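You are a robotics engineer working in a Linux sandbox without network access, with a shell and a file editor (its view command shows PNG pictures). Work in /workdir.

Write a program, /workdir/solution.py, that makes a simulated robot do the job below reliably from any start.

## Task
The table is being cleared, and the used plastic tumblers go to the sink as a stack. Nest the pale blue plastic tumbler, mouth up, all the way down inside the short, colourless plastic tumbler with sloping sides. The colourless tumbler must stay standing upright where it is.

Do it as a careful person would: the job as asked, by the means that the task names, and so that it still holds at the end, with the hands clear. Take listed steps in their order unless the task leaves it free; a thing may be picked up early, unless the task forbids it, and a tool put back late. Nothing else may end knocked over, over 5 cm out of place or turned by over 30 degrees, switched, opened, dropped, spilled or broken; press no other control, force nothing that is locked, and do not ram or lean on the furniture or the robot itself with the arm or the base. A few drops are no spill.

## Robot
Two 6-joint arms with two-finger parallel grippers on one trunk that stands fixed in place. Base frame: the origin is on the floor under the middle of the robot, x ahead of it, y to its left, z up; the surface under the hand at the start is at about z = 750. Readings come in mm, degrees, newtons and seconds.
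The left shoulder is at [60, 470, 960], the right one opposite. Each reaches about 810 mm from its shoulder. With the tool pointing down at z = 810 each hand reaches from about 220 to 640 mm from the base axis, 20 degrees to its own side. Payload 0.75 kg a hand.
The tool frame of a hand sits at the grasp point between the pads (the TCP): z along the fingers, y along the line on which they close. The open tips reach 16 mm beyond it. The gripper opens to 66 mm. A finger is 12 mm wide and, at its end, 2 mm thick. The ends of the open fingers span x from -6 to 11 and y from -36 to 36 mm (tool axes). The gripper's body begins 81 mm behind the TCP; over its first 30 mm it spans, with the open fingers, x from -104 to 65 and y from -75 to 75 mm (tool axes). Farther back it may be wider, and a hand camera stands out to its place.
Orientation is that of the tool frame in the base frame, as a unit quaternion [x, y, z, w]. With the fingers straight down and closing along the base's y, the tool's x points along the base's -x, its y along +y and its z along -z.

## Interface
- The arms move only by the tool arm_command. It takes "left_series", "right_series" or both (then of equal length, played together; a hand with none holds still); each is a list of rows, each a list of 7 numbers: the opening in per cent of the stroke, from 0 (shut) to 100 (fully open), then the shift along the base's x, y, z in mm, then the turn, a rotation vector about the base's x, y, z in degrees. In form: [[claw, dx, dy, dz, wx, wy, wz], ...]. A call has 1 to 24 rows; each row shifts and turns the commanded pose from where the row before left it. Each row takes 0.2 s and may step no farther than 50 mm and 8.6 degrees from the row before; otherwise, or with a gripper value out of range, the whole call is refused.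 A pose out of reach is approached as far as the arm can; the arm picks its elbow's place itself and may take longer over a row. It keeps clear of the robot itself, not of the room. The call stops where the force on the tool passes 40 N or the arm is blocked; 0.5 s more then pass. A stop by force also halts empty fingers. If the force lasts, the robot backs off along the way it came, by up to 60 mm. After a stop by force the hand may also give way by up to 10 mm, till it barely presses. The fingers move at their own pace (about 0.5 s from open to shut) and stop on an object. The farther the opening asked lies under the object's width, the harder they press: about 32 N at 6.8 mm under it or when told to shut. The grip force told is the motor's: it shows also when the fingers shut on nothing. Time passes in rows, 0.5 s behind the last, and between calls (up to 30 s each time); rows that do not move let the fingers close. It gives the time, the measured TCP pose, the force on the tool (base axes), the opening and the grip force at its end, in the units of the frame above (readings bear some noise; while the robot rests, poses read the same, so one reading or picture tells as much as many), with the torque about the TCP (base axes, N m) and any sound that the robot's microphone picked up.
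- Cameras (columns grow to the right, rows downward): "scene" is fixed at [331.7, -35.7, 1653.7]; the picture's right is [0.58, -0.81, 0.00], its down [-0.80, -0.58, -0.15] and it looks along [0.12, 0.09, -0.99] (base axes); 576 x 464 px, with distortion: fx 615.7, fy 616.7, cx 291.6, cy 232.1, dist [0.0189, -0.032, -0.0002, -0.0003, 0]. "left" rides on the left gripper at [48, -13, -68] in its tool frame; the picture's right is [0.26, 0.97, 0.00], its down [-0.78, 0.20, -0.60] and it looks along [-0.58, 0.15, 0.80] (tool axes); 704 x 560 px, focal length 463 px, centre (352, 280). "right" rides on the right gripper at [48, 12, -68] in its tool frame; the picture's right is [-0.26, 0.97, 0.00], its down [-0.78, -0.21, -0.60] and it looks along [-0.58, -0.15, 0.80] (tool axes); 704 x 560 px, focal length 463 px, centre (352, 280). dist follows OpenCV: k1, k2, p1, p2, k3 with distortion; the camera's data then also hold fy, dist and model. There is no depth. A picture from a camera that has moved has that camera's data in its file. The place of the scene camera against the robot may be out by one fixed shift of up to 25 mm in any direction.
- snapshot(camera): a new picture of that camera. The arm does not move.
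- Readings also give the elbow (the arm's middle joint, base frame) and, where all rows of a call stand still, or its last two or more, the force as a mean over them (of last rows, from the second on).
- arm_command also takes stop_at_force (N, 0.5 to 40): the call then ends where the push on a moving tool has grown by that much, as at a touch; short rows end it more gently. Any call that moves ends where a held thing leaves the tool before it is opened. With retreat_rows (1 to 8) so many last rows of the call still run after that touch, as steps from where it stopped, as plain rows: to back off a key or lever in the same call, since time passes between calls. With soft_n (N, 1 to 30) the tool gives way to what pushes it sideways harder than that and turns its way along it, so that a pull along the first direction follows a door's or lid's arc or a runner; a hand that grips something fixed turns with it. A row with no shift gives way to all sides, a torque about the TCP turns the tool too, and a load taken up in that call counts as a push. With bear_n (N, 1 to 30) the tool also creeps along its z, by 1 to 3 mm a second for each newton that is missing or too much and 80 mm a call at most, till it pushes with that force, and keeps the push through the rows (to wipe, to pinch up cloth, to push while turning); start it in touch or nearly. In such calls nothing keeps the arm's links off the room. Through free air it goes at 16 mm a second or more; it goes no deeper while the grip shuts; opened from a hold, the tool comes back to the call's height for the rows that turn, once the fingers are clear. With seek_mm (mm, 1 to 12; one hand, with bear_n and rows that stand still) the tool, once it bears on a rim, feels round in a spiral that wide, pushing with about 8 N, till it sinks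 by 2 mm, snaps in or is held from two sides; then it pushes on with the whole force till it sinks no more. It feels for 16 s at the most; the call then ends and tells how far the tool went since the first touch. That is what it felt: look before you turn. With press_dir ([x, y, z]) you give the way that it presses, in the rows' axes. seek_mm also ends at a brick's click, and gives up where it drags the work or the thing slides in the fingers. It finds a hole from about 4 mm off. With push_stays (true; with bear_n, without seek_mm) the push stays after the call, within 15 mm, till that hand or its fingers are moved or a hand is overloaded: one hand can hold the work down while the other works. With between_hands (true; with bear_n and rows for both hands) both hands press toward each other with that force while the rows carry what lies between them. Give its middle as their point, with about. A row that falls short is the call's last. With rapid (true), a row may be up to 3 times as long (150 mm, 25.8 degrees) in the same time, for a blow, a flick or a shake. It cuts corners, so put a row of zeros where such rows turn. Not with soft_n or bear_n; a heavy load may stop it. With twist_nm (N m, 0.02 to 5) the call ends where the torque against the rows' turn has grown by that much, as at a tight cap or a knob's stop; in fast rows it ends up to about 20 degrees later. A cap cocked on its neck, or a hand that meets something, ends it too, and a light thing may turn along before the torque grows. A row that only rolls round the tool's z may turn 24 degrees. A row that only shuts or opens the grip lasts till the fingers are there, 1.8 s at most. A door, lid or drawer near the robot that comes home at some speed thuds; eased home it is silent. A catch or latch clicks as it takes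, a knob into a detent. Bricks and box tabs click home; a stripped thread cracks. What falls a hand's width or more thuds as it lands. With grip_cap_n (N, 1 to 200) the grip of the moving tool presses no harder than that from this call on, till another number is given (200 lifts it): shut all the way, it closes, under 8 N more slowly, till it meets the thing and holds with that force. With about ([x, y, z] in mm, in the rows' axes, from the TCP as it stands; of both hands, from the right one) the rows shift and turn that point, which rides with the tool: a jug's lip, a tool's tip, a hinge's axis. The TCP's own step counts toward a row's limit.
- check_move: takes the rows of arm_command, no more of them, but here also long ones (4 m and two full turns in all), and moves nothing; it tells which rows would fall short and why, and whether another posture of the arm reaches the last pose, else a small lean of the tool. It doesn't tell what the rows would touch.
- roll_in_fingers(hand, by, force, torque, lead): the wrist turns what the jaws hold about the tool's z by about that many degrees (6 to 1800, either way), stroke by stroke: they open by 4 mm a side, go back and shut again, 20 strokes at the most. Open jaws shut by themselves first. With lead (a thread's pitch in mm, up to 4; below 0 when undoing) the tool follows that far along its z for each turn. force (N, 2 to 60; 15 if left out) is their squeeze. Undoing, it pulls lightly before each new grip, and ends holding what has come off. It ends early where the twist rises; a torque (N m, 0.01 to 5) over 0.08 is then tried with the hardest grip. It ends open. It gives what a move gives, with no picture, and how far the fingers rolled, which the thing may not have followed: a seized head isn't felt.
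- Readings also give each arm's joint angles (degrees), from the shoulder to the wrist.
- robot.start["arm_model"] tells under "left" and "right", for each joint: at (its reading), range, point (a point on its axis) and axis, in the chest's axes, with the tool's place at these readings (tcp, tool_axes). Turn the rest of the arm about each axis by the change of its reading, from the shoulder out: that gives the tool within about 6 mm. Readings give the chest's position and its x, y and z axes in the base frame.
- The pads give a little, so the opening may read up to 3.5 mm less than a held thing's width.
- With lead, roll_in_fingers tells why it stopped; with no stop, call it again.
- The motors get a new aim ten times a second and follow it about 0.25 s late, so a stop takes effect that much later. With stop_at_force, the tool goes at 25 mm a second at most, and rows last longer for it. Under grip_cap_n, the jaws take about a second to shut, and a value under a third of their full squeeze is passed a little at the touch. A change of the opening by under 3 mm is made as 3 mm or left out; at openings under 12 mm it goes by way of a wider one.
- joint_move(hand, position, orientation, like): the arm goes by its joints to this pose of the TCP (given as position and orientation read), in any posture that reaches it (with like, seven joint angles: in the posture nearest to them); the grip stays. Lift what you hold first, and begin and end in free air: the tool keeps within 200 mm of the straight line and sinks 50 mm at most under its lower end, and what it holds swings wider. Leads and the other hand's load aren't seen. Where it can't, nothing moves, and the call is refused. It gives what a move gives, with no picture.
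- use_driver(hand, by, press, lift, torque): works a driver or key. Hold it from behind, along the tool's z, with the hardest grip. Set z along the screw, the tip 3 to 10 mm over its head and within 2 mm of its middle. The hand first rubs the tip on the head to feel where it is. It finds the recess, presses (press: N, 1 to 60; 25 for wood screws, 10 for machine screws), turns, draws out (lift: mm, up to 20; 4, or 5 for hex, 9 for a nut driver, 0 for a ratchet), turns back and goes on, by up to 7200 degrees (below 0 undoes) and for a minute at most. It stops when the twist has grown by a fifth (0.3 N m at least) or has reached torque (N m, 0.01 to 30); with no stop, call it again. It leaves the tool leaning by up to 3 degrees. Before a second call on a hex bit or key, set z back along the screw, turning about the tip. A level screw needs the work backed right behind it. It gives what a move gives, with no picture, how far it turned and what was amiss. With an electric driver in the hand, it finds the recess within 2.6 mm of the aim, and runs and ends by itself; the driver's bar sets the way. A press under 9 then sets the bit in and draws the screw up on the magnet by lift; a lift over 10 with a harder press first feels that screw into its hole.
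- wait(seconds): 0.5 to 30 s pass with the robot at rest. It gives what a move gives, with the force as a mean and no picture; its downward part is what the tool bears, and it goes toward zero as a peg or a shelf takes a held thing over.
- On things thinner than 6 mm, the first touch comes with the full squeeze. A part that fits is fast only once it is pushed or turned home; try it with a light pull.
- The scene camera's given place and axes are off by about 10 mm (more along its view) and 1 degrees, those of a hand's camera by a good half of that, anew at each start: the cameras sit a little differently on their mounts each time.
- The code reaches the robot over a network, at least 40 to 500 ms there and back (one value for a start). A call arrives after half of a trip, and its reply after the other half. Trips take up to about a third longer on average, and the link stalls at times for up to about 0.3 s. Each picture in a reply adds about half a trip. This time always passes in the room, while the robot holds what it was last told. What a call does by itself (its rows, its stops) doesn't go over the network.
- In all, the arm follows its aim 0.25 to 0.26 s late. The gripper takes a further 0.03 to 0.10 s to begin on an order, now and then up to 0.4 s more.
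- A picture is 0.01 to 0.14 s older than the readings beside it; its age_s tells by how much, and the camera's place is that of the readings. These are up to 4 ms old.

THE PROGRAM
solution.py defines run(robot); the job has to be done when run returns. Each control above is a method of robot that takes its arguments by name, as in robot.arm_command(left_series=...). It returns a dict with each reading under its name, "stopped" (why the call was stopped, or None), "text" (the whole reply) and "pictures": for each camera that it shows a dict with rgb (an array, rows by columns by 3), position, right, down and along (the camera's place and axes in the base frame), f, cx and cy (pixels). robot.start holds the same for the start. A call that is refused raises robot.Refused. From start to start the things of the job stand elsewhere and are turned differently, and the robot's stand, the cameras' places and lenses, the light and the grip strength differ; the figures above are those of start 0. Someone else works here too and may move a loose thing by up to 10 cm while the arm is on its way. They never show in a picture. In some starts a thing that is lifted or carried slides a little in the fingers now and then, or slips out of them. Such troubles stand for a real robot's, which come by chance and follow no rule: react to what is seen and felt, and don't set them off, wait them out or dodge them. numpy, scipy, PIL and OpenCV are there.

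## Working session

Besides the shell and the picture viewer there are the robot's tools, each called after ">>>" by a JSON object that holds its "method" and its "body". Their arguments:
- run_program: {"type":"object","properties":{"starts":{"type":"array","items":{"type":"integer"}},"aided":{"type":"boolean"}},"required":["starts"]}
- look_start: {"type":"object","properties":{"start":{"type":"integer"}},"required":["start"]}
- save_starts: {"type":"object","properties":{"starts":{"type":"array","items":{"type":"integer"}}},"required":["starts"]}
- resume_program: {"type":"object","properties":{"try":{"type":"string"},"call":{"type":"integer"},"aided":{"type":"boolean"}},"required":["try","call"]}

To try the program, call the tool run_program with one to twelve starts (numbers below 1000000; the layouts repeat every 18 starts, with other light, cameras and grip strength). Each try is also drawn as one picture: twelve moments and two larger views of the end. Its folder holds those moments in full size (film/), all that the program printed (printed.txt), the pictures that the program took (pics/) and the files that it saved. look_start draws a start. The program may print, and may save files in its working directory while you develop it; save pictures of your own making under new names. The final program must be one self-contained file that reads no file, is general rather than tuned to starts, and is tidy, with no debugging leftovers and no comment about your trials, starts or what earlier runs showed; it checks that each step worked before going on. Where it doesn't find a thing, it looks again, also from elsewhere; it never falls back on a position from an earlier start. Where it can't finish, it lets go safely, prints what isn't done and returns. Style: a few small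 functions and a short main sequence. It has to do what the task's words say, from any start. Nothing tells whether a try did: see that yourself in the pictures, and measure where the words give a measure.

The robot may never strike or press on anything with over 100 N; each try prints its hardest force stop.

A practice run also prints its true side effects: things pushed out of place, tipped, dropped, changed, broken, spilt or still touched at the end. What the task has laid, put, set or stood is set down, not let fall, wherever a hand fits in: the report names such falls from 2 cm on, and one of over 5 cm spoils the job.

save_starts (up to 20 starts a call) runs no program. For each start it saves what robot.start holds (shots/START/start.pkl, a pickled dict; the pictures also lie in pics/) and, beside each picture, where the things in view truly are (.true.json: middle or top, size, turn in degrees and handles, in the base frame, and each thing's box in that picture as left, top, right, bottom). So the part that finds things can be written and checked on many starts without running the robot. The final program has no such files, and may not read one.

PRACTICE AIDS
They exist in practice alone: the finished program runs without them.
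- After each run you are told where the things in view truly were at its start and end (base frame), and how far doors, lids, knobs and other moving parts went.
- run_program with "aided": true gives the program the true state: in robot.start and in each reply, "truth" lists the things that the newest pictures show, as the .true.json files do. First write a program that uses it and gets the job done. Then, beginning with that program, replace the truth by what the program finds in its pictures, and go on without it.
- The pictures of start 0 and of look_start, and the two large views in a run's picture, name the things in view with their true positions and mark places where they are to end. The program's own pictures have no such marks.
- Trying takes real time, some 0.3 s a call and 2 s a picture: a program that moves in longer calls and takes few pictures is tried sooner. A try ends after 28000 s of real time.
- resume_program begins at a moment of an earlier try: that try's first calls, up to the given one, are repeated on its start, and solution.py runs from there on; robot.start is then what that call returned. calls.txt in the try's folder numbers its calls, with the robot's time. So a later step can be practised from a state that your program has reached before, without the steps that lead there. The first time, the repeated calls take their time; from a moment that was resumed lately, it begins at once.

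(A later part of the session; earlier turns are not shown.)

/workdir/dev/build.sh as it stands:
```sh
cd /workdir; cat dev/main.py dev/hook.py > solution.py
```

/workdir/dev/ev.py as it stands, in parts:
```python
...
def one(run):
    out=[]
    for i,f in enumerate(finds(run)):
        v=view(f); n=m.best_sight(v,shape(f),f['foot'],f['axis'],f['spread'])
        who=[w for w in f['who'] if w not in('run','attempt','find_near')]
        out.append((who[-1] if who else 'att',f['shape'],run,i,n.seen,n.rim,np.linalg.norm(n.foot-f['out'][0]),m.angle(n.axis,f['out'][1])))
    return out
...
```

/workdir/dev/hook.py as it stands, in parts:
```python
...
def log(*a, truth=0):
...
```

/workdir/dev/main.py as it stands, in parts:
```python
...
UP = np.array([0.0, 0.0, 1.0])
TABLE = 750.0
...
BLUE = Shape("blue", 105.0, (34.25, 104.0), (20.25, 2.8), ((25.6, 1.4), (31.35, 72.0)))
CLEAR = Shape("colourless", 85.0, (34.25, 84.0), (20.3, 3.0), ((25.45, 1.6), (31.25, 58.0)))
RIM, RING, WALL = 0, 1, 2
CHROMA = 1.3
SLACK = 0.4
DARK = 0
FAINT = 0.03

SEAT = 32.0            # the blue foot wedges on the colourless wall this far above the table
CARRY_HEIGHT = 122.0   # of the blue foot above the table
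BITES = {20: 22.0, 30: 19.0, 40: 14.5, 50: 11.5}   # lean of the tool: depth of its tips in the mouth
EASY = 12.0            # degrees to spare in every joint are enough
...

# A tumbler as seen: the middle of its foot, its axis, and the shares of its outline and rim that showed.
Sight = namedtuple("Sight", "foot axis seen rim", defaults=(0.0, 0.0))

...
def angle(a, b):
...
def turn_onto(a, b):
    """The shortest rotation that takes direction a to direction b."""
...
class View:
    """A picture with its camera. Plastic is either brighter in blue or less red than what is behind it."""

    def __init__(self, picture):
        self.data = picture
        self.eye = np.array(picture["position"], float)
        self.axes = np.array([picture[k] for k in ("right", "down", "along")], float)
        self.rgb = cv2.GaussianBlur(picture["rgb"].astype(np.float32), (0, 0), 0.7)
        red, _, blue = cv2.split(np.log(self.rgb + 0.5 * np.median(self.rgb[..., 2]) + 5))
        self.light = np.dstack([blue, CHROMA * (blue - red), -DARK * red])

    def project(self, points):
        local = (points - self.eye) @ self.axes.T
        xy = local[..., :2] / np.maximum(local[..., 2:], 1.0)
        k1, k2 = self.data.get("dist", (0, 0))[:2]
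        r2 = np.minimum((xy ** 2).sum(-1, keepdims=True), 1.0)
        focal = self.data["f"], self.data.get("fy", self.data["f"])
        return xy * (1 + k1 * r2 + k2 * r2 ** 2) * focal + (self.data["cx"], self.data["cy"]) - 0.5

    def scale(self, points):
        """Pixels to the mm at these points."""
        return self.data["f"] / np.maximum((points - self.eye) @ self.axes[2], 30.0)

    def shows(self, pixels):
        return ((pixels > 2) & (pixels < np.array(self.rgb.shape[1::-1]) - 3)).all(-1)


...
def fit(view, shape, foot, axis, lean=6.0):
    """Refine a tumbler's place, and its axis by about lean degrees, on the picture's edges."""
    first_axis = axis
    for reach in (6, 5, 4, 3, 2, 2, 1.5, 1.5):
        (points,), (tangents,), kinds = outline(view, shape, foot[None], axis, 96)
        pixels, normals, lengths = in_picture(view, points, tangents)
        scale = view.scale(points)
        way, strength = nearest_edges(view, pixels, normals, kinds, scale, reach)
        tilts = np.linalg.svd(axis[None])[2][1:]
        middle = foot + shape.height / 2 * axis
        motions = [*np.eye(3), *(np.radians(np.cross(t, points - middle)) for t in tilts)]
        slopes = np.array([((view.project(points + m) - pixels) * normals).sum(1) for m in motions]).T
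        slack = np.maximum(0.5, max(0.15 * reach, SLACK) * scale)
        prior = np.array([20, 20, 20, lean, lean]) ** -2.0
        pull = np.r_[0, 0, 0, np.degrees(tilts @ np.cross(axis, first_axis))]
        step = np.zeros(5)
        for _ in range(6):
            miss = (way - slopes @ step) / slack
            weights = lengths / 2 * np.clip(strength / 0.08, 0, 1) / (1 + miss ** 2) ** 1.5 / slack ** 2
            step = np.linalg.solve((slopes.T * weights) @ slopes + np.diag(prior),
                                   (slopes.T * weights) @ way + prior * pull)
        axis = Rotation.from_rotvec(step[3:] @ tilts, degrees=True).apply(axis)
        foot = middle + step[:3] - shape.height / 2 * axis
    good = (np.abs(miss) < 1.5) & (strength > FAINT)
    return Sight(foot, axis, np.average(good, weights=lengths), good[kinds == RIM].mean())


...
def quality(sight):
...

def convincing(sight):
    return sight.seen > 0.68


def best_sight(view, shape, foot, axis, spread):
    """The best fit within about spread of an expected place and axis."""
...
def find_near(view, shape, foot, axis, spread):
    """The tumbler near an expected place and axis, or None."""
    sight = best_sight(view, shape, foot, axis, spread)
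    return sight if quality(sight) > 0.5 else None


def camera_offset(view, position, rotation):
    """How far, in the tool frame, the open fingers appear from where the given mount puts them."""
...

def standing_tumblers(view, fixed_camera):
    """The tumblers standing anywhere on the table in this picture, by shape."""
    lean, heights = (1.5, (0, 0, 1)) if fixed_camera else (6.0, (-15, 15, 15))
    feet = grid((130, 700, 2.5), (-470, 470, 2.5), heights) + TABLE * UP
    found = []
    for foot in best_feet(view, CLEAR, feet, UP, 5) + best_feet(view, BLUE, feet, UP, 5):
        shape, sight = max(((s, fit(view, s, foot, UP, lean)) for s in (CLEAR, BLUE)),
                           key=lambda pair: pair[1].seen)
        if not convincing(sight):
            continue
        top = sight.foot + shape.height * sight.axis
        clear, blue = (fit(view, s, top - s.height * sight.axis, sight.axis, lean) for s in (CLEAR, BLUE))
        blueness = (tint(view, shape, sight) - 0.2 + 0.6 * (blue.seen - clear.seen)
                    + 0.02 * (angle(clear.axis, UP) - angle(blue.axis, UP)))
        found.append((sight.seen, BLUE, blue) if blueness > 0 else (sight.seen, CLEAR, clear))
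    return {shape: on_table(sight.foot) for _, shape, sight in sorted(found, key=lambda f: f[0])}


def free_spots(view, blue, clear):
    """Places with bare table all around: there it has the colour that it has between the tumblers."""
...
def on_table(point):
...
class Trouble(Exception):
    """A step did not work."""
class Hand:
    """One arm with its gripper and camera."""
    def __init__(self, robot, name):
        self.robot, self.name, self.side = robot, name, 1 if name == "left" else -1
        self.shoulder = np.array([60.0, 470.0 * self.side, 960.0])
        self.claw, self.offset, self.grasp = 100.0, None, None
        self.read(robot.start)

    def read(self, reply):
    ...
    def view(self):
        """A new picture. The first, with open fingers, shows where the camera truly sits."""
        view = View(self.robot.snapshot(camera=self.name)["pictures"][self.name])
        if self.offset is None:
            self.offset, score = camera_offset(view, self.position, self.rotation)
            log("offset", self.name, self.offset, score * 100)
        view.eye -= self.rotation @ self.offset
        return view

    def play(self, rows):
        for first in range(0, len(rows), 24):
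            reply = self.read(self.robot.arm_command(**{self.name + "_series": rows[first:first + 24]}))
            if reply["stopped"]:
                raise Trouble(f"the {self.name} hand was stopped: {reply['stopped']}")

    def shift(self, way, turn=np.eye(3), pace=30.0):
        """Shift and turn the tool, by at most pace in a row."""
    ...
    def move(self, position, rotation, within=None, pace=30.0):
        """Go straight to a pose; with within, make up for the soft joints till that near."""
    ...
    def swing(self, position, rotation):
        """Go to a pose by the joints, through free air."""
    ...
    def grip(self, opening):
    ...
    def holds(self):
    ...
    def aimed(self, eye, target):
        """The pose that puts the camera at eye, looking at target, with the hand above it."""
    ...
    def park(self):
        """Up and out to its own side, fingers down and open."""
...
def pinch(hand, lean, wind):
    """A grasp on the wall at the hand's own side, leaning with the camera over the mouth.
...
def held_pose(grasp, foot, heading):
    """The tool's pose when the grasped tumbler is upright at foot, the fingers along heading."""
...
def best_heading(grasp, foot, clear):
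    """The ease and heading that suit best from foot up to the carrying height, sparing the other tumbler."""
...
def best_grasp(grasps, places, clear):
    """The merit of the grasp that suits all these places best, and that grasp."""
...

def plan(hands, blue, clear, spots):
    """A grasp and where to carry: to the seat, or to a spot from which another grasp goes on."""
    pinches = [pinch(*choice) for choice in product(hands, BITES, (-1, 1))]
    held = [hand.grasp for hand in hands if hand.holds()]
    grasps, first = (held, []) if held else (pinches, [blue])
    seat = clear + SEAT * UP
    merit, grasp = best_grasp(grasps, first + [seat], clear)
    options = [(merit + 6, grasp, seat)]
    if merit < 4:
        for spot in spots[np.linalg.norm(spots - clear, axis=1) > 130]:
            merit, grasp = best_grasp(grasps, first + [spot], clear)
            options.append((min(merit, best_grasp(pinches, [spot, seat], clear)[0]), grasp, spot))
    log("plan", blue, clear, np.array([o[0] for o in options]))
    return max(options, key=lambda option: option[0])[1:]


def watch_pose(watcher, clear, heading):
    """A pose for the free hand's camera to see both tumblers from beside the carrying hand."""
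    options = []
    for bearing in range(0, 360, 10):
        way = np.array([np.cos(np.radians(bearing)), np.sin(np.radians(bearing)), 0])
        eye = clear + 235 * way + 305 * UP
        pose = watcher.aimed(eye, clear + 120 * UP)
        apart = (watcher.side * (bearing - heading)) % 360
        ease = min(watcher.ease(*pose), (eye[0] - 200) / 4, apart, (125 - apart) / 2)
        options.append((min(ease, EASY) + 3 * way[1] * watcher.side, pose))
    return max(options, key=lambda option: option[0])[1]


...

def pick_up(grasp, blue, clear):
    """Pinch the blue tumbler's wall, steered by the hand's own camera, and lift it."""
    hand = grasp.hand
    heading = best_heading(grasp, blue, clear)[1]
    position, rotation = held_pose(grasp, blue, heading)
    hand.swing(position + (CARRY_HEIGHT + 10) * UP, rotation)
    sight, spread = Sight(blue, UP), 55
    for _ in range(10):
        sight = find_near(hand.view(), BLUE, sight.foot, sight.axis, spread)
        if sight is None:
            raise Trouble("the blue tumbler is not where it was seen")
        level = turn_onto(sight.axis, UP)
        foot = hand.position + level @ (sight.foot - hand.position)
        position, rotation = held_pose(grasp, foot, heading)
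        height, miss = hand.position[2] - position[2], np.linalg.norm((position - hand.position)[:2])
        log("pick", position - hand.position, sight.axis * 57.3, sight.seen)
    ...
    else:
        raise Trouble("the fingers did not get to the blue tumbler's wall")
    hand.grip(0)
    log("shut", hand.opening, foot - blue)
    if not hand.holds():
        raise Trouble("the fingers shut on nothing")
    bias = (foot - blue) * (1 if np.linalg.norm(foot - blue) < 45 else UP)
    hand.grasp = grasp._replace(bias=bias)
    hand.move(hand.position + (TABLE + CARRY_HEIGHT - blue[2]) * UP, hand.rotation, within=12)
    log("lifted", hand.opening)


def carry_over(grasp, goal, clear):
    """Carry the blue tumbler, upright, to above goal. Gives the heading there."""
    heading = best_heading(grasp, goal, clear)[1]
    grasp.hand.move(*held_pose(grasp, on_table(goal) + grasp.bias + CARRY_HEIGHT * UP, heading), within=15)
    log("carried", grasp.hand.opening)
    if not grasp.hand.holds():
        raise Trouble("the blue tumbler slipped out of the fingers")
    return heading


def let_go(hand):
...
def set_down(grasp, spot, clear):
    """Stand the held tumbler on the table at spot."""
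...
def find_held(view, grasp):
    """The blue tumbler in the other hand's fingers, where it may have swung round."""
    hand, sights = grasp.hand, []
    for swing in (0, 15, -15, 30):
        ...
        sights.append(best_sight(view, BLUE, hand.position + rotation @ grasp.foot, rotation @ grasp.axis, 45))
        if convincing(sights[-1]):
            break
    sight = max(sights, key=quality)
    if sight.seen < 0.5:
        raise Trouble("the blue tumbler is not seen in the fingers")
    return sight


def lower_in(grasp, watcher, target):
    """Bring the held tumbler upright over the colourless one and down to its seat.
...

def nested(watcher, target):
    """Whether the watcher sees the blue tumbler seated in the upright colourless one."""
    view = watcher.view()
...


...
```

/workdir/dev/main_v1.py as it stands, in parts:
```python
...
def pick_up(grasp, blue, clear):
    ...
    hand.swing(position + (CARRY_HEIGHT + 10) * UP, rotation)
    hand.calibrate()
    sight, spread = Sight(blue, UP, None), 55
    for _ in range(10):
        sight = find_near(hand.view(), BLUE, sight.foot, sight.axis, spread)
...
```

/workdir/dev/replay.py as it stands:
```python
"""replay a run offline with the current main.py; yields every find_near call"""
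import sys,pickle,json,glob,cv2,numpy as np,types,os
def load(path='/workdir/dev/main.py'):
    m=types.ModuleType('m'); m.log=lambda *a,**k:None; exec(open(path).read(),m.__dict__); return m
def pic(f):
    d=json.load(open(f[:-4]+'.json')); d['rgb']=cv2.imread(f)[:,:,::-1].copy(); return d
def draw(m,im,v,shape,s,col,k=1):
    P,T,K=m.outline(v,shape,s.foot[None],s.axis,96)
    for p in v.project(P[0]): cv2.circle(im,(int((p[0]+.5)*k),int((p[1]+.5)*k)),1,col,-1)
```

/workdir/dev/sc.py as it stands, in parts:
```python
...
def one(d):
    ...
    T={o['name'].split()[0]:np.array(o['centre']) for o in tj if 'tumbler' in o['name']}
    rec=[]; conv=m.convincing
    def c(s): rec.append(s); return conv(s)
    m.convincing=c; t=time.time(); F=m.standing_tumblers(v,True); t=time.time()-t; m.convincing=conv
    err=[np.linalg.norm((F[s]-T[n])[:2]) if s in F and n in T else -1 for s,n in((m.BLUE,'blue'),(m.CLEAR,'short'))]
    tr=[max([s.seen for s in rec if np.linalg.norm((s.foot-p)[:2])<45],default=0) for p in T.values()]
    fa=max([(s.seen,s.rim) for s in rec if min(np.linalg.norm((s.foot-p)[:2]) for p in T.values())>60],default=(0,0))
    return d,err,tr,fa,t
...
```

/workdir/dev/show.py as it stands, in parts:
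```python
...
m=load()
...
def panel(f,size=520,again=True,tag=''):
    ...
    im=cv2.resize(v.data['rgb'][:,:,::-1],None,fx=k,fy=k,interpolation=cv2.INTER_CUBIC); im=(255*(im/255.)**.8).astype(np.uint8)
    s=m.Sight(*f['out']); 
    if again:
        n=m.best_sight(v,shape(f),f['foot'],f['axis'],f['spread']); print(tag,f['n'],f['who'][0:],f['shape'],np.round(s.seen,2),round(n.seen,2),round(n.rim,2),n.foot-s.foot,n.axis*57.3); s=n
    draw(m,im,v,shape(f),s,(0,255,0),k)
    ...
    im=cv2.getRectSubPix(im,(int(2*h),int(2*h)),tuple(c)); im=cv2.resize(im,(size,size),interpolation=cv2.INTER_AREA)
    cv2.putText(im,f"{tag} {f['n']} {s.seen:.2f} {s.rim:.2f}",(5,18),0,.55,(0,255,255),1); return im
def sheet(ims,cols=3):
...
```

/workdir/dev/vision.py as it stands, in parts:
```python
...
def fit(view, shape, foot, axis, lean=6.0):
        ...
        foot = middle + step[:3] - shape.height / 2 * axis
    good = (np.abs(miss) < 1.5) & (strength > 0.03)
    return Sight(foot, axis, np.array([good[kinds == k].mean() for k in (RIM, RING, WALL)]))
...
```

```bash
cd /workdir && python3 - <<'E'
s=open('dev/main.py').read()
def rep(a,b):
    global s
    assert s.count(a)==1,(s.count(a),a); s=s.replace(a,b)
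rep("CHROMA = 1.3\nSLACK = 0.4\nDARK = 0\nFAINT = 0.03\n","FOUND, SURE = 0.45, 0.68   # shares of an outline that must show: where it is expected, and anywhere\n")
rep("CHROMA * (blue - red), -DARK * red","1.3 * (blue - red), -0.7 * red")
rep("max(0.15 * reach, SLACK)","max(0.15 * reach, 0.4)")
rep("strength > FAINT","strength > 0.03")
rep('''"""A picture with its camera. Plastic is either brighter in blue or less red than what is behind it."""''',
'''"""A picture with its camera. Plastic is brighter in blue, bluer or less red than what is behind it."""''')
rep('''def convincing(sight):
    return sight.seen > 0.68


''','')
rep("if not convincing(sight):","if sight.seen < SURE:")
rep("quality(sight) > 0.5 else","sight.seen > FOUND else")
rep("if convincing(sights[-1]):","if sights[-1].seen > SURE:")
rep("if sight.seen < 0.5:","if sight.seen < FOUND:")
rep('''and the shares of its outline and rim that showed.
Sight = namedtuple("Sight", "foot axis seen rim", defaults=(0.0, 0.0))''','''and the share of its outline that showed.
Sight = namedtuple("Sight", "foot axis seen", defaults=(0.0,))''')
rep(", good[kinds == RIM].mean())",")")
rep('''        self.claw, self.offset, self.grasp = 100.0, None, None
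''','''        self.claw, self.offset, self.grasp, self.bearings = 100.0, None, None, []
''')
a=s.index('def watch_pose'); b=s.index('def pick_up')
s=s[:a]+'''def watch(watcher, clear, heading):
    """Bring the free hand's camera beside the other hand's heading, from a new side if it can."""
    options = []
    for bearing in range(0, 360, 10):
        way = np.array([np.cos(np.radians(bearing)), np.sin(np.radians(bearing)), 0])
        eye = clear + 235 * way + 305 * UP
        pose = watcher.aimed(eye, clear + 120 * UP)
        apart = (watcher.side * (bearing - heading)) % 360
        ease = min(watcher.ease(*pose), (eye[0] - 200) / 4, apart, (125 - apart) / 2, EASY)
        tried = sum(abs(bearing - old) < 25 for old in watcher.bearings)
        options.append((ease + 3 * way[1] * watcher.side - 4 * tried, bearing, pose))
    _, bearing, pose = max(options)
    watcher.bearings.append(bearing)
    watcher.swing(*pose)


# ---------------------------------------------------------------- steps

def looks(robot, hands):
    """Views of the table: the scene camera's, again with the arms aside, then from each free hand."""
    yield View(robot.snapshot(camera="scene")["pictures"]["scene"])
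    for hand in sorted(hands, key=Hand.holds):
        if hand.holds():
            carry_over(hand.grasp, np.array([380.0, 300.0 * hand.side, TABLE]), np.zeros(3))
        else:
            hand.park()
    yield View(robot.snapshot(camera="scene")["pictures"]["scene"])
    for (x, y), hand in product(((420, 100), (300, -50), (520, -100)), hands):
        if not hand.holds():
            hand.swing(*hand.aimed(np.array([330.0, 280.0 * hand.side, 1170.0]),
                                   np.array([x, y * hand.side, TABLE + 50])))
            view = hand.view()
            hand.park()
            yield view


def survey(robot, hands):
    """The tumblers found standing, by shape, and the view in which the colourless one was found."""
    wanted = {CLEAR} if any(hand.holds() for hand in hands) else {CLEAR, BLUE}
    found = {}
    for view in looks(robot, hands):
        if CLEAR not in found:
            best = view
        found = standing_tumblers(view) | found
        if found.keys() >= wanted:
            break
    return found, best


'''+s[b:]
rep('''def standing_tumblers(view, fixed_camera):''','''def standing_tumblers(view):''')
rep("if fixed_camera else","if view.eye[2] > 1300 else")
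rep('''def pick_up(grasp, blue, clear):
    """Pinch the blue tumbler's wall, steered by the hand's own camera, and lift it."""''','''def take(grasp, blue, clear):
    """Pinch the blue tumbler's wall, steered by the hand's own camera. Gives the fingers' heading."""''')
rep('''    hand.move(hand.position + (TABLE + CARRY_HEIGHT - blue[2]) * UP, hand.rotation, within=12)
    log("lifted", hand.opening)
''','''    return heading
''')
rep('''    """Carry the blue tumbler, upright, to above goal. Gives the heading there."""
    heading = best_heading(grasp, goal, clear)[1]
    grasp.hand.move(*held_pose(grasp, on_table(goal) + grasp.bias + CARRY_HEIGHT * UP, heading), within=15)
    log("carried", grasp.hand.opening)
    if not grasp.hand.holds():
''','''    """Lift the blue tumbler and carry it, upright, to above goal. Gives the heading there."""
    hand, heading = grasp.hand, best_heading(grasp, goal, clear)[1]
    position, rotation = held_pose(grasp, on_table(goal) + grasp.bias + CARRY_HEIGHT * UP, heading)
    if hand.position[2] < position[2] - 12:
        hand.move(np.r_[hand.position[:2], position[2]], hand.rotation, within=12)
        log("lifted", hand.opening)
    hand.move(position, rotation, within=15)
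    log("carried", hand.opening)
    if not hand.holds():
''')
a=s.index('def nested')
s=s[:a]+'''def view_stack(watcher, place):
    """The colourless tumbler standing near place, and the blue one in it; None for what is not there."""
    view = watcher.view()
    clear = find_near(view, CLEAR, place, UP, 45)
    if clear is None:
        return None, None
    blue = max((best_sight(view, BLUE, clear.foot + rise * clear.axis, clear.axis, 20) for rise in (SEAT, 60)),
               key=quality)
    log("end", turn_onto(clear.axis, UP) @ (blue.foot - clear.foot), angle(blue.axis, clear.axis), clear.seen, blue.seen, truth=1)
    inside = blue.seen > 0.6 and SEAT - 10 < (blue.foot - clear.foot) @ clear.axis < CLEAR.height
    return clear, blue if inside else None


def seated(clear, blue):
    return blue is not None and np.linalg.norm(blue.foot - clear.foot - SEAT * clear.axis) < 4.5


def nest(hand, watcher, clear, heading):
    """Lower the held tumbler to its seat and let go. Tells whether it is then seen to sit there."""
    watch(watcher, clear + hand.grasp.bias * (1, 1, 0), heading)
    target = find_near(watcher.view(), CLEAR, clear + hand.grasp.bias * (1, 1, 0), UP, 60)
    if target is None:
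        raise Trouble("the colourless tumbler is not where it was seen")
    target = lower_in(hand.grasp, watcher, target)
    let_go(hand)
    return seated(*view_stack(watcher, target.foot))


def settle(hands, place):
    """Look whether the blue tumbler is in the one at place already; if it sticks there, guide it home."""
    grasp = best_grasp(pinches(hands), [place + 60 * UP], place)[1]
    hand, watcher = hands if grasp.hand is hands[0] else hands[::-1]
    hand.park()
    watch(watcher, place, best_heading(grasp, place + 60 * UP, place)[1])
    clear, blue = view_stack(watcher, place)
    if blue is None:
        raise Trouble("a tumbler was not seen standing on the table")
    if seated(clear, blue):
        return True
    watcher.park()
    return nest(hand, watcher, place, take(grasp, place + blue.foot - clear.foot, place))


def attempt(robot, hands):
    """One go at the job from whatever state it is in. Tells whether the job is done."""
    found, view = survey(robot, hands)
    holding = any(hand.holds() for hand in hands)
    if not found or (holding and CLEAR not in found):
        raise Trouble("the colourless tumbler was not seen standing on the table")
    clear = found.get(CLEAR, found.get(BLUE))
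    blue = found.get(BLUE, clear)
    if not holding and np.linalg.norm(blue - clear) < 55:
        return settle(hands, clear)
    grasp, goal = plan(hands, blue, clear, free_spots(view, blue, clear))
    log("grasp", grasp.hand.name, round(angle(grasp.axis, -UP)), grasp.wind, goal)
    hand, watcher = hands if grasp.hand is hands[0] else hands[::-1]
    watcher.park()
    if not holding:
        take(grasp, blue, clear)
    if goal[2] > TABLE:
        return nest(hand, watcher, clear, carry_over(hand.grasp, goal, clear))
    set_down(hand.grasp, goal, clear)
    return False


def run(robot):
    hands = Hand(robot, "left"), Hand(robot, "right")
    for _ in range(4):
        try:
            done = attempt(robot, hands)
        except (Trouble, robot.Refused) as trouble:
            done = False
            print(trouble)
            log("TROUBLE", trouble)
        for hand in hands:
            if not hand.holds():
                hand.park()
        if done:
            print("done")
            return
'''
rep('''def plan(hands, blue, clear, spots):''','''def pinches(hands):
    return [pinch(*choice) for choice in product(hands, BITES, (-1, 1))]


def plan(hands, blue, clear, spots):''')
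rep('''    pinches = [pinch(*choice) for choice in product(hands, BITES, (-1, 1))]
    held''','''    held''')
rep("else (pinches, [blue])","else (pinches(hands), [blue])")
rep("best_grasp(pinches, [spot, seat]","best_grasp(pinches(hands), [spot, seat]")
open('dev/main.py','w').write(s)
h=open('dev/sc.py').read()
h=h.replace("""rec=[]; conv=m.convincing
    def c(s): rec.append(s); return conv(s)
    m.convincing=c; t=time.time(); F=m.standing_tumblers(v,True); t=time.time()-t; m.convincing=conv""","""rec=[]; conv=m.fit
    def c(*a): rec.append(conv(*a)); return rec[-1]
    m.fit=c; t=time.time(); F=m.standing_tumblers(v); t=time.time()-t; m.fit=conv""").replace("(s.seen,s.rim)","(s.seen,0)")
open('dev/sc.py','w').write(h)
h=open('dev/show.py').read()
h=h.replace("s=m.Sight(*f['out'])","s=m.Sight(*f['out'][:3])").replace("round(n.rim,2),","").replace(" {s.rim:.2f}","")
open('dev/show.py','w').write(h)
E
sed -i 's/n.seen,n.rim,/n.seen,0,/' dev/ev.py; sh dev/build.sh; python3 dev/sc.py
```

```text
bad []
true lowest [('37', array([1.  , 0.75])), ('13', array([0.81, 0.93])), ('22', array([0.98, 0.82])), ('45', array([0.83, 0.98])), ('40', array([0.93, 0.83])), ('57', array([0.83, 0.98]))]
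false highest [('14', array([0.7, 0. ])), ('24', array([0.65, 0.  ])), ('31', array([0.63, 0.  ])), ('42', array([0.63, 0.  ])), ('4', array([0.62, 0.  ])), ('41', array([0.57, 0.  ]))]
time 4.12392548034931
```

```bash
cd /workdir && python3 - <<'E'
s=open('dev/main.py').read()
def rep(a,b):
    global s
    assert s.count(a)==1,(s.count(a),a); s=s.replace(a,b)
rep("0.45, 0.68","0.45, 0.72")
rep('''        """A new picture. The first, with open fingers, shows where the camera truly sits."""
''','')
rep('''        if self.offset is None:
            self.offset, score = camera_offset(view, self.position, self.rotation)
            log("offset", self.name, self.offset, score * 100)
        view.eye -= self.rotation @ self.offset
        return view
''','''        view.eye -= self.rotation @ self.offset
        return view

    def calibrate(self):
        """Find the camera's true place on the hand from the open fingers in its picture."""
        self.offset = np.zeros(3)
        self.offset, score = camera_offset(self.view(), self.position, self.rotation)
        log("offset", self.name, self.offset, score * 100)
''')
rep("100.0, None, None, []","100.0, np.zeros(3), None, []")
rep('''    sight, spread = Sight(blue, UP), 55
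''','''    hand.calibrate()
    sight, spread = Sight(blue, UP), 55
''')
open('dev/main.py','w').write(s)
E
sh dev/build.sh
```

```text
(no output)
```

>>> {"method": "run_program", "body": {"starts": [100,1112,2113,3114,4115,5116,60117,70118,80119,900120,500121,300122]}}

```text
start 100: the program ran to its end; ended at 116 s after 64 calls; force stops 0; side effects: none; picture: runs/011_start100/film.png
truly, at the start (base frame, mm): blue plastic tumbler middle [550.0, 90.0, 803.0], turned -145.0 degrees; short plastic tumbler middle [419.0, -188.0, 793.0], turned -105.0 degrees; rice crumb middle [607.0, -232.0, 753.0], turned 120.0 degrees; rice crumb middle [600.0, -298.0, 753.0], turned 50.0 degrees; rice crumb middle [612.0, -276.0, 753.0], turned -90.0 degrees; rice crumb middle [640.0, -252.0, 753.0], turned -20.0 degrees
truly, at the end (base frame, mm): blue plastic tumbler middle [419.0, -188.0, 835.0], turned 178.0 degrees; short plastic tumbler middle [419.0, -188.0, 793.0], turned -105.0 degrees; rice crumb middle [600.0, -298.0, 753.0], turned 50.0 degrees
done

start 1112: the program ran to its end; ended at 51 s after 35 calls; force stops 0; side effects: none; picture: runs/011_start1112/film.png
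truly, at the start (base frame, mm): blue plastic tumbler middle [300.0, 204.0, 803.0], turned -177.0 degrees; short plastic tumbler middle [267.0, -141.0, 793.0], turned -148.0 degrees; rice crumb middle [507.0, -182.0, 753.0], turned 120.0 degrees; rice crumb middle [512.0, -226.0, 753.0], turned -90.0 degrees; rice crumb middle [500.0, -248.0, 753.0], turned 50.0 degrees; rice crumb middle [540.0, -202.0, 753.0], turned -20.0 degrees; rice crumb middle [572.0, -214.0, 753.0], turned -170.0 degrees; dish rag middle [619.0, 264.0, 753.0], its own corners [[520.0, 370.0, 754.0], [602.0, 122.0, 754.0], [712.0, 159.0, 755.0], [634.0, 404.0, 753.0]], 99% lying open
truly, at the end (base frame, mm): blue plastic tumbler middle [266.0, -142.0, 835.0], turned 149.0 degrees; short plastic tumbler middle [265.0, -142.0, 793.0], turned -148.0 degrees; rice crumb middle [512.0, -226.0, 753.0], turned -90.0 degrees; rice crumb middle [507.0, -182.0, 753.0], turned 120.0 degrees; rice crumb middle [540.0, -202.0, 753.0], turned -20.0 degrees
done

start 2113: the program ran to its end; ended at 48 s after 38 calls; force stops 0; side effects: none; picture: runs/011_start2113/film.png
truly, at the start (base frame, mm): blue plastic tumbler middle [382.0, 50.0, 803.0], turned -135.0 degrees; short plastic tumbler middle [321.0, -245.0, 793.0], turned 49.0 degrees; rice crumb middle [550.0, -298.0, 753.0], turned 50.0 degrees; rice crumb middle [562.0, -276.0, 753.0], turned -90.0 degrees; rice crumb middle [590.0, -252.0, 753.0], turned -20.0 degrees; rice crumb middle [622.0, -264.0, 753.0], turned -170.0 degrees
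truly, at the end (base frame, mm): blue plastic tumbler middle [320.0, -246.0, 835.0], turned -147.0 degrees; short plastic tumbler middle [321.0, -245.0, 793.0], turned 52.0 degrees; rice crumb middle [550.0, -298.0, 753.0], turned 50.0 degrees; rice crumb middle [562.0, -276.0, 753.0], turned -90.0 degrees; rice crumb middle [557.0, -232.0, 753.0], turned 120.0 degrees; rice crumb middle [590.0, -252.0, 753.0], turned -20.0 degrees
done

start 3114: the program ran to its end; ended at 304 s after 87 calls; force stops 0; side effects: beaker tipped; picture: runs/011_start3114/film.png
truly, at the start (base frame, mm): blue plastic tumbler middle [510.0, 181.0, 803.0], turned -12.0 degrees; short plastic tumbler middle [543.0, -73.0, 793.0], turned 19.0 degrees
truly, at the end (base frame, mm): blue plastic tumbler middle [551.0, 292.0, 780.0], turned -19.0 degrees; short plastic tumbler middle [543.0, -73.0, 793.0], turned 19.0 degrees; rice crumb middle [600.0, -298.0, 753.0], turned 50.0 degrees
the left hand was stopped: stopped in row 5 (left hand): the held thing left the tool; the commanded pose is now the measured one
a tumbler was not seen standing on the table
a tumbler was not seen standing on the table
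a tumbler was not seen standing on the table

start 4115: the program ran to its end; ended at 49 s after 38 calls; force stops 0; side effects: none; picture: runs/011_start4115/film.png
truly, at the start (base frame, mm): blue plastic tumbler middle [340.0, 79.0, 803.0], turned -17.0 degrees; short plastic tumbler middle [308.0, -131.0, 793.0], turned 130.0 degrees; rice crumb middle [557.0, -182.0, 753.0], turned 120.0 degrees; rice crumb middle [550.0, -248.0, 753.0], turned 50.0 degrees; rice crumb middle [562.0, -226.0, 753.0], turned -90.0 degrees
truly, at the end (base frame, mm): blue plastic tumbler middle [308.0, -129.0, 835.0], turned -26.0 degrees; short plastic tumbler middle [308.0, -129.0, 793.0], turned 130.0 degrees; rice crumb middle [550.0, -248.0, 753.0], turned 50.0 degrees; rice crumb middle [562.0, -226.0, 753.0], turned -90.0 degrees; rice crumb middle [557.0, -182.0, 753.0], turned 120.0 degrees
done

start 5116: the program ran to its end; ended at 55 s after 37 calls; force stops 0; side effects: none; picture: runs/011_start5116/film.png
truly, at the start (base frame, mm): blue plastic tumbler middle [450.0, 86.0, 803.0], turned -68.0 degrees; short plastic tumbler middle [268.0, -171.0, 793.0], turned -80.0 degrees; rice crumb middle [507.0, -232.0, 753.0], turned 120.0 degrees; rice crumb middle [512.0, -276.0, 753.0], turned -90.0 degrees; rice crumb middle [500.0, -298.0, 753.0], turned 50.0 degrees; rice crumb middle [540.0, -252.0, 753.0], turned -20.0 degrees; rice crumb middle [572.0, -264.0, 753.0], turned -170.0 degrees; dish rag middle [619.0, 214.0, 753.0], its own corners [[520.0, 320.0, 754.0], [602.0, 72.0, 754.0], [712.0, 109.0, 755.0], [634.0, 354.0, 753.0]], 99% lying open; flower mug middle [734.0, 64.0, 798.0], turned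 73.0 degrees
truly, at the end (base frame, mm): blue plastic tumbler middle [269.0, -172.0, 836.0], turned -95.0 degrees; short plastic tumbler middle [269.0, -172.0, 793.0], turned -80.0 degrees; rice crumb middle [500.0, -298.0, 753.0], turned 50.0 degrees; rice crumb middle [512.0, -276.0, 753.0], turned -90.0 degrees; rice crumb middle [507.0, -232.0, 753.0], turned 120.0 degrees; rice crumb middle [540.0, -252.0, 753.0], turned -20.0 degrees; rice crumb middle [572.0, -264.0, 753.0], turned -170.0 degrees
done

start 60117: the program ran to its end; ended at 49 s after 39 calls; force stops 0; side effects: none; picture: runs/011_start60117/film.png
truly, at the start (base frame, mm): blue plastic tumbler middle [439.0, 159.0, 803.0], turned 176.0 degrees; short plastic tumbler middle [465.0, -65.0, 793.0], turned -64.0 degrees; rice crumb middle [507.0, -232.0, 753.0], turned 120.0 degrees; rice crumb middle [512.0, -276.0, 753.0], turned -90.0 degrees; rice crumb middle [500.0, -298.0, 753.0], turned 50.0 degrees
truly, at the end (base frame, mm): blue plastic tumbler middle [466.0, -66.0, 835.0], turned 146.0 degrees; short plastic tumbler middle [466.0, -66.0, 793.0], turned -63.0 degrees; rice crumb middle [500.0, -298.0, 753.0], turned 50.0 degrees; rice crumb middle [512.0, -276.0, 753.0], turned -90.0 degrees; rice crumb middle [507.0, -232.0, 753.0], turned 120.0 degrees; rice crumb middle [540.0, -252.0, 753.0], turned -20.0 degrees; rice crumb middle [572.0, -264.0, 753.0], turned -170.0 degrees
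done

start 70118: the program ran to its end; ended at 54 s after 43 calls; force stops 0; side effects: none; picture: runs/011_start70118/film.png
truly, at the start (base frame, mm): blue plastic tumbler middle [383.0, 222.0, 803.0], turned 51.0 degrees; short plastic tumbler middle [354.0, -140.0, 793.0], turned -178.0 degrees; rice crumb middle [607.0, -182.0, 753.0], turned 120.0 degrees; rice crumb middle [600.0, -248.0, 753.0], turned 50.0 degrees; rice crumb middle [612.0, -226.0, 753.0], turned -90.0 degrees; rice crumb middle [640.0, -202.0, 753.0], turned -20.0 degrees; rice crumb middle [672.0, -214.0, 753.0], turned -170.0 degrees
truly, at the end (base frame, mm): blue plastic tumbler middle [355.0, -141.0, 835.0], turned 2.0 degrees; short plastic tumbler middle [355.0, -141.0, 793.0], turned -178.0 degrees; rice crumb middle [600.0, -248.0, 753.0], turned 50.0 degrees
done

start 80119: the program ran to its end; ended at 53 s after 39 calls; force stops 0; side effects: none; picture: runs/011_start80119/film.png
truly, at the start (base frame, mm): blue plastic tumbler middle [417.0, 146.0, 803.0], turned -169.0 degrees; short plastic tumbler middle [355.0, -50.0, 793.0], turned -179.0 degrees; rice crumb middle [557.0, -182.0, 753.0], turned 120.0 degrees
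truly, at the end (base frame, mm): blue plastic tumbler middle [356.0, -51.0, 835.0], turned 177.0 degrees; short plastic tumbler middle [356.0, -51.0, 793.0], turned -179.0 degrees; rice crumb middle [562.0, -226.0, 753.0], turned -90.0 degrees; rice crumb middle [557.0, -182.0, 753.0], turned 120.0 degrees
done

start 900120: the program ran to its end; ended at 50 s after 40 calls; force stops 0; side effects: none; picture: runs/011_start900120/film.png
truly, at the start (base frame, mm): blue plastic tumbler middle [469.0, -7.0, 803.0], turned -82.0 degrees; short plastic tumbler middle [331.0, -129.0, 793.0], turned 2.0 degrees; rice crumb middle [557.0, -232.0, 753.0], turned 120.0 degrees; rice crumb middle [550.0, -298.0, 753.0], turned 50.0 degrees; rice crumb middle [562.0, -276.0, 753.0], turned -90.0 degrees; rice crumb middle [590.0, -252.0, 753.0], turned -20.0 degrees; dish rag middle [669.0, 214.0, 753.0], its own corners [[570.0, 320.0, 754.0], [652.0, 72.0, 754.0], [762.0, 109.0, 755.0], [684.0, 354.0, 753.0]], 99% lying open
truly, at the end (base frame, mm): blue plastic tumbler middle [332.0, -128.0, 835.0], turned -81.0 degrees; short plastic tumbler middle [332.0, -128.0, 793.0], turned 2.0 degrees; rice crumb middle [550.0, -298.0, 753.0], turned 50.0 degrees; rice crumb middle [562.0, -276.0, 753.0], turned -90.0 degrees; rice crumb middle [557.0, -232.0, 753.0], turned 120.0 degrees; rice crumb middle [590.0, -252.0, 753.0], turned -20.0 degrees
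done

start 500121: the program ran to its end; ended at 53 s after 37 calls; force stops 0; side effects: none; picture: runs/011_start500121/film.png
truly, at the start (base frame, mm): blue plastic tumbler middle [278.0, 130.0, 803.0], turned -117.0 degrees; short plastic tumbler middle [280.0, -112.0, 793.0], turned 73.0 degrees; rice crumb middle [507.0, -182.0, 753.0], turned 120.0 degrees; rice crumb middle [500.0, -248.0, 753.0], turned 50.0 degrees; rice crumb middle [512.0, -226.0, 753.0], turned -90.0 degrees; rice crumb middle [540.0, -202.0, 753.0], turned -20.0 degrees; dish rag middle [619.0, 264.0, 753.0], its own corners [[520.0, 370.0, 754.0], [602.0, 122.0, 754.0], [712.0, 159.0, 755.0], [634.0, 404.0, 753.0]], 99% lying open; rice crumb middle [572.0, -214.0, 753.0], turned -170.0 degrees; flower mug middle [734.0, 114.0, 798.0], turned 73.0 degrees
truly, at the end (base frame, mm): blue plastic tumbler middle [279.0, -113.0, 835.0], turned -123.0 degrees; short plastic tumbler middle [279.0, -113.0, 793.0], turned 73.0 degrees; rice crumb middle [500.0, -248.0, 753.0], turned 50.0 degrees; rice crumb middle [512.0, -226.0, 753.0], turned -90.0 degrees; rice crumb middle [507.0, -182.0, 753.0], turned 120.0 degrees; rice crumb middle [540.0, -202.0, 753.0], turned -20.0 degrees; rice crumb middle [572.0, -214.0, 753.0], turned -170.0 degrees
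done

start 300122: the program ran to its end; ended at 51 s after 37 calls; force stops 0; side effects: none; picture: runs/011_start300122/film.png
truly, at the start (base frame, mm): blue plastic tumbler middle [383.0, 222.0, 803.0], turned 51.0 degrees; short plastic tumbler middle [354.0, -140.0, 793.0], turned -178.0 degrees; rice crumb middle [607.0, -182.0, 753.0], turned 120.0 degrees; rice crumb middle [600.0, -248.0, 753.0], turned 50.0 degrees; rice crumb middle [612.0, -226.0, 753.0], turned -90.0 degrees; rice crumb middle [640.0, -202.0, 753.0], turned -20.0 degrees; rice crumb middle [672.0, -214.0, 753.0], turned -170.0 degrees; dish rag middle [719.0, 264.0, 753.0], its own corners [[620.0, 370.0, 754.0], [702.0, 122.0, 754.0], [812.0, 159.0, 755.0], [734.0, 404.0, 753.0]], 99% lying open
truly, at the end (base frame, mm): blue plastic tumbler middle [354.0, -142.0, 835.0], turned 13.0 degrees; short plastic tumbler middle [355.0, -142.0, 793.0], turned -178.0 degrees
done
```

```bash
cd /workdir && python3 dev/sum.py 011 | cut -c1-330; cut -c1-170 runs/011_start3114/log.txt | head -14; python3 - <<'E'
import pickle
C=pickle.load(open('/workdir/runs/011_start3114/calls.pkl','rb'))
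for i,(n,k,r) in enumerate(C[:22]):
    if n!='snapshot' and i>10: print(i,n,r['clock'],r['left_position'],r['left_opening'],r['left_finger_force'],len(k.get('left_series',[])),r['stopped'])
E
```

```text
100 l20 3.1 3.1 2.8 r20 5.0 4.0 3.7 miss24 h149 tilt14 seen0.47 END [0.4 -0.7 32.3] 0.25 0.61 0.77
1112 l30 3.8 3.8 3.7 miss10 h131 tilt5 seen0.88 END [0.1 1.5 31.1] 0.25 0.87 0.92
2113 r30 4.1 4.0 4.0 miss9 h134 tilt6 seen0.9 END [0.9 -0.5 31.7] 0.44 0.76 0.81
3114 l50 5.9 <<15@19.6 STOPPED arm_command stopped in row 5 (left hand): the held thing left the tool; the commanded pose is now the measured one >> <<15@19.6 TROUBLE the left hand was stopped: stopped in row 5 (left hand): the held thing left the tool; the commanded pose is now the measured one >> END [-8.5 8.6 47.1] 20.3 0.82 
4115 r20 4.9 4.6 4.3 miss12 h130 tilt4 seen0.9 END [0.3 -1.3 30.9] 0.25 0.87 0.86
5116 l40 4.2 4.0 3.6 miss14 h134 tilt8 seen0.91 END [0.1 1.5 31.6] 0.27 0.82 0.83
60117 l40 5.5 5.3 5.3 miss14 h143 tilt7 seen0.94 END [-0.0 1.0 31.4] 0.42 0.84 0.86
70118 l40 5.0 4.8 4.6 miss9 h128 tilt3 seen0.92 END [-0.0 1.4 31.6] 0.06 0.82 0.87
80119 l20 4.6 4.3 4.0 miss10 h137 tilt5 seen0.95 END [-0.3 1.1 31.3] 0.18 0.84 0.89
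300122 l40 5.0 4.8 4.8 miss16 h129 tilt2 seen0.92 END [-0.2 1.2 31.3] 0.17 0.89 0.88
500121 l20 4.6 4.1 3.8 miss13 h134 tilt8 seen0.95 END [-0.2 1.2 31.6] 0.12 0.89 0.88
900120 r20 3.6 3.4 3.4 miss6 h134 tilt5 seen0.9 END [0.3 -1.1 31.7] 0.47 0.83 0.82
1@None plan [497.4 189.0 750.0] [528.8 -64.7 750.0] [10.5] 
1@None grasp left 50 -1 [528.8 -64.7 782.0] 
4@None offset left [-9.1 4.6 3.9] 84.3 
5@None pick [16.7 8.1 -133.2] [2.2 0.7 57.3] 0.93 
7@None pick [2.3 1.6 -69.1] [1.9 0.6 57.3] 0.80 
9@None pick [-0.1 0.7 -50.1] [1.8 0.5 57.3] 0.76 
11@None pick [0.5 2.0 -4.8] [1.5 0.3 57.3] 0.85 
13@None pick [0.44 0.79 -0.07] [1.4 0.3 57.3] 0.87 
14@17.5 shut 5.9 [19.3 11.5 -0.4] 
15@19.6 STOPPED arm_command stopped in row 5 (left hand): the held thing left the tool; the commanded pose is now the measured one 
15@19.6 TROUBLE the left hand was stopped: stopped in row 5 (left hand): the held thing left the tool; the commanded pose is now the measured one 
40@None end [-8.5 8.6 47.1] 20.3 0.82 0.39 
40@None TROUBLE a tumbler was not seen standing on the table 
63@None end [-17.6 31.8 57.3] 23.0 0.80 0.36 
11 arm_command 15.9 [513.1, 232.4, 853.8] 40.1 0.1 1 None
13 arm_command 17.5 [513.2, 232.9, 853.3] 5.9 26.7 3 None
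14 arm_command 19.6 [511.3, 233.5, 953.6] 0.0 20.9 5 stopped in row 5 (left hand): the held thing left the tool; the commanded pose is now the measured one
15 arm_command 20.8 [511.2, 233.8, 984.4] 0.0 21.4 3 None
16 arm_command 22.4 [511.1, 233.2, 986.7] 65.7 0.0 3 None
17 joint_move 24.9 [321.6, 378.7, 1079.7] 65.7 0.2 0 None
20 joint_move 35.2 [347.4, 246.3, 1090.3] 65.7 0.1 0 None
```

View /workdir/runs/011_start3114/film.png

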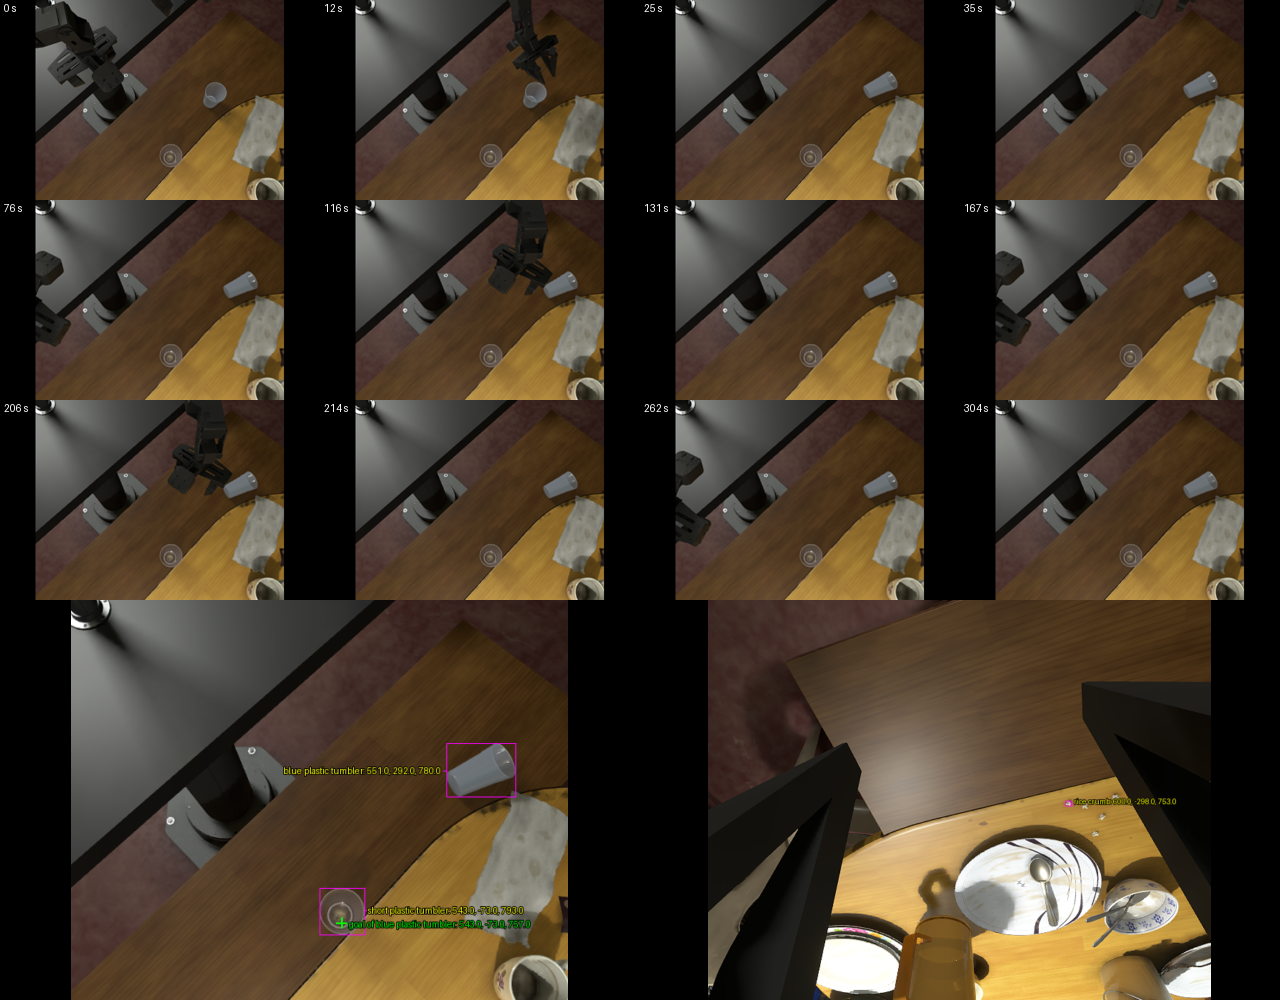

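```bash
cd /workdir && cat > dev/exp1.py <<'E'


def run(robot):
    hands = Hand(robot, "left"), Hand(robot, "right")
    hand = hands[0]; hands[1].park()
    def true():
        t = robot.snapshot(camera="left")["truth"]
        return [o for o in t if o['name'].startswith('blue pl')][0]
    T = {o['name'].split()[0]: on_table(o['centre']) for o in robot.start['truth'] if 'tumbler' in o['name']}
    blue, clear = T['blue'], T['short']
    for lean, cap in ((20, 200), (20, 10), (40, 200), (40, 10), (40, 18), (40, 200), (40, 10), (50, 10)):
        g = pinch(hand, lean, -1)
        robot.arm_command(left_series=[[100, 0, 0, 0, 0, 0, 0]] * 2, grip_cap_n=cap); hand.claw = 100.
        take(g, blue, clear); hand.grip(0)
        out = [lean, cap]
        def note():
            o = true(); rel = (np.array(o['centre']) - hand.position) @ hand.rotation
            out.append(f"{hand.opening}/t{o['tilt']}/z{rel[2]:.0f}x{rel[0]:.0f}")
        note()
        p0 = hand.position.copy()
        hand.move(p0 + 122 * UP, hand.rotation, within=12); note()
        for d in (-1, 1):
            hand.shift(np.array([0, 150. * d, 0])); note()
        robot.wait(seconds=5); note()
        log(*out)
        hand.move(p0 + 25 * UP, hand.rotation, pace=12); hand.move(p0 - 3 * UP, hand.rotation, pace=6)
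        let_go(hand); hand.grip(66)
        blue = on_table(true()['centre'])
E
cat dev/main.py dev/exp1.py dev/hook.py > solution.py
```

```text
(no output)
```

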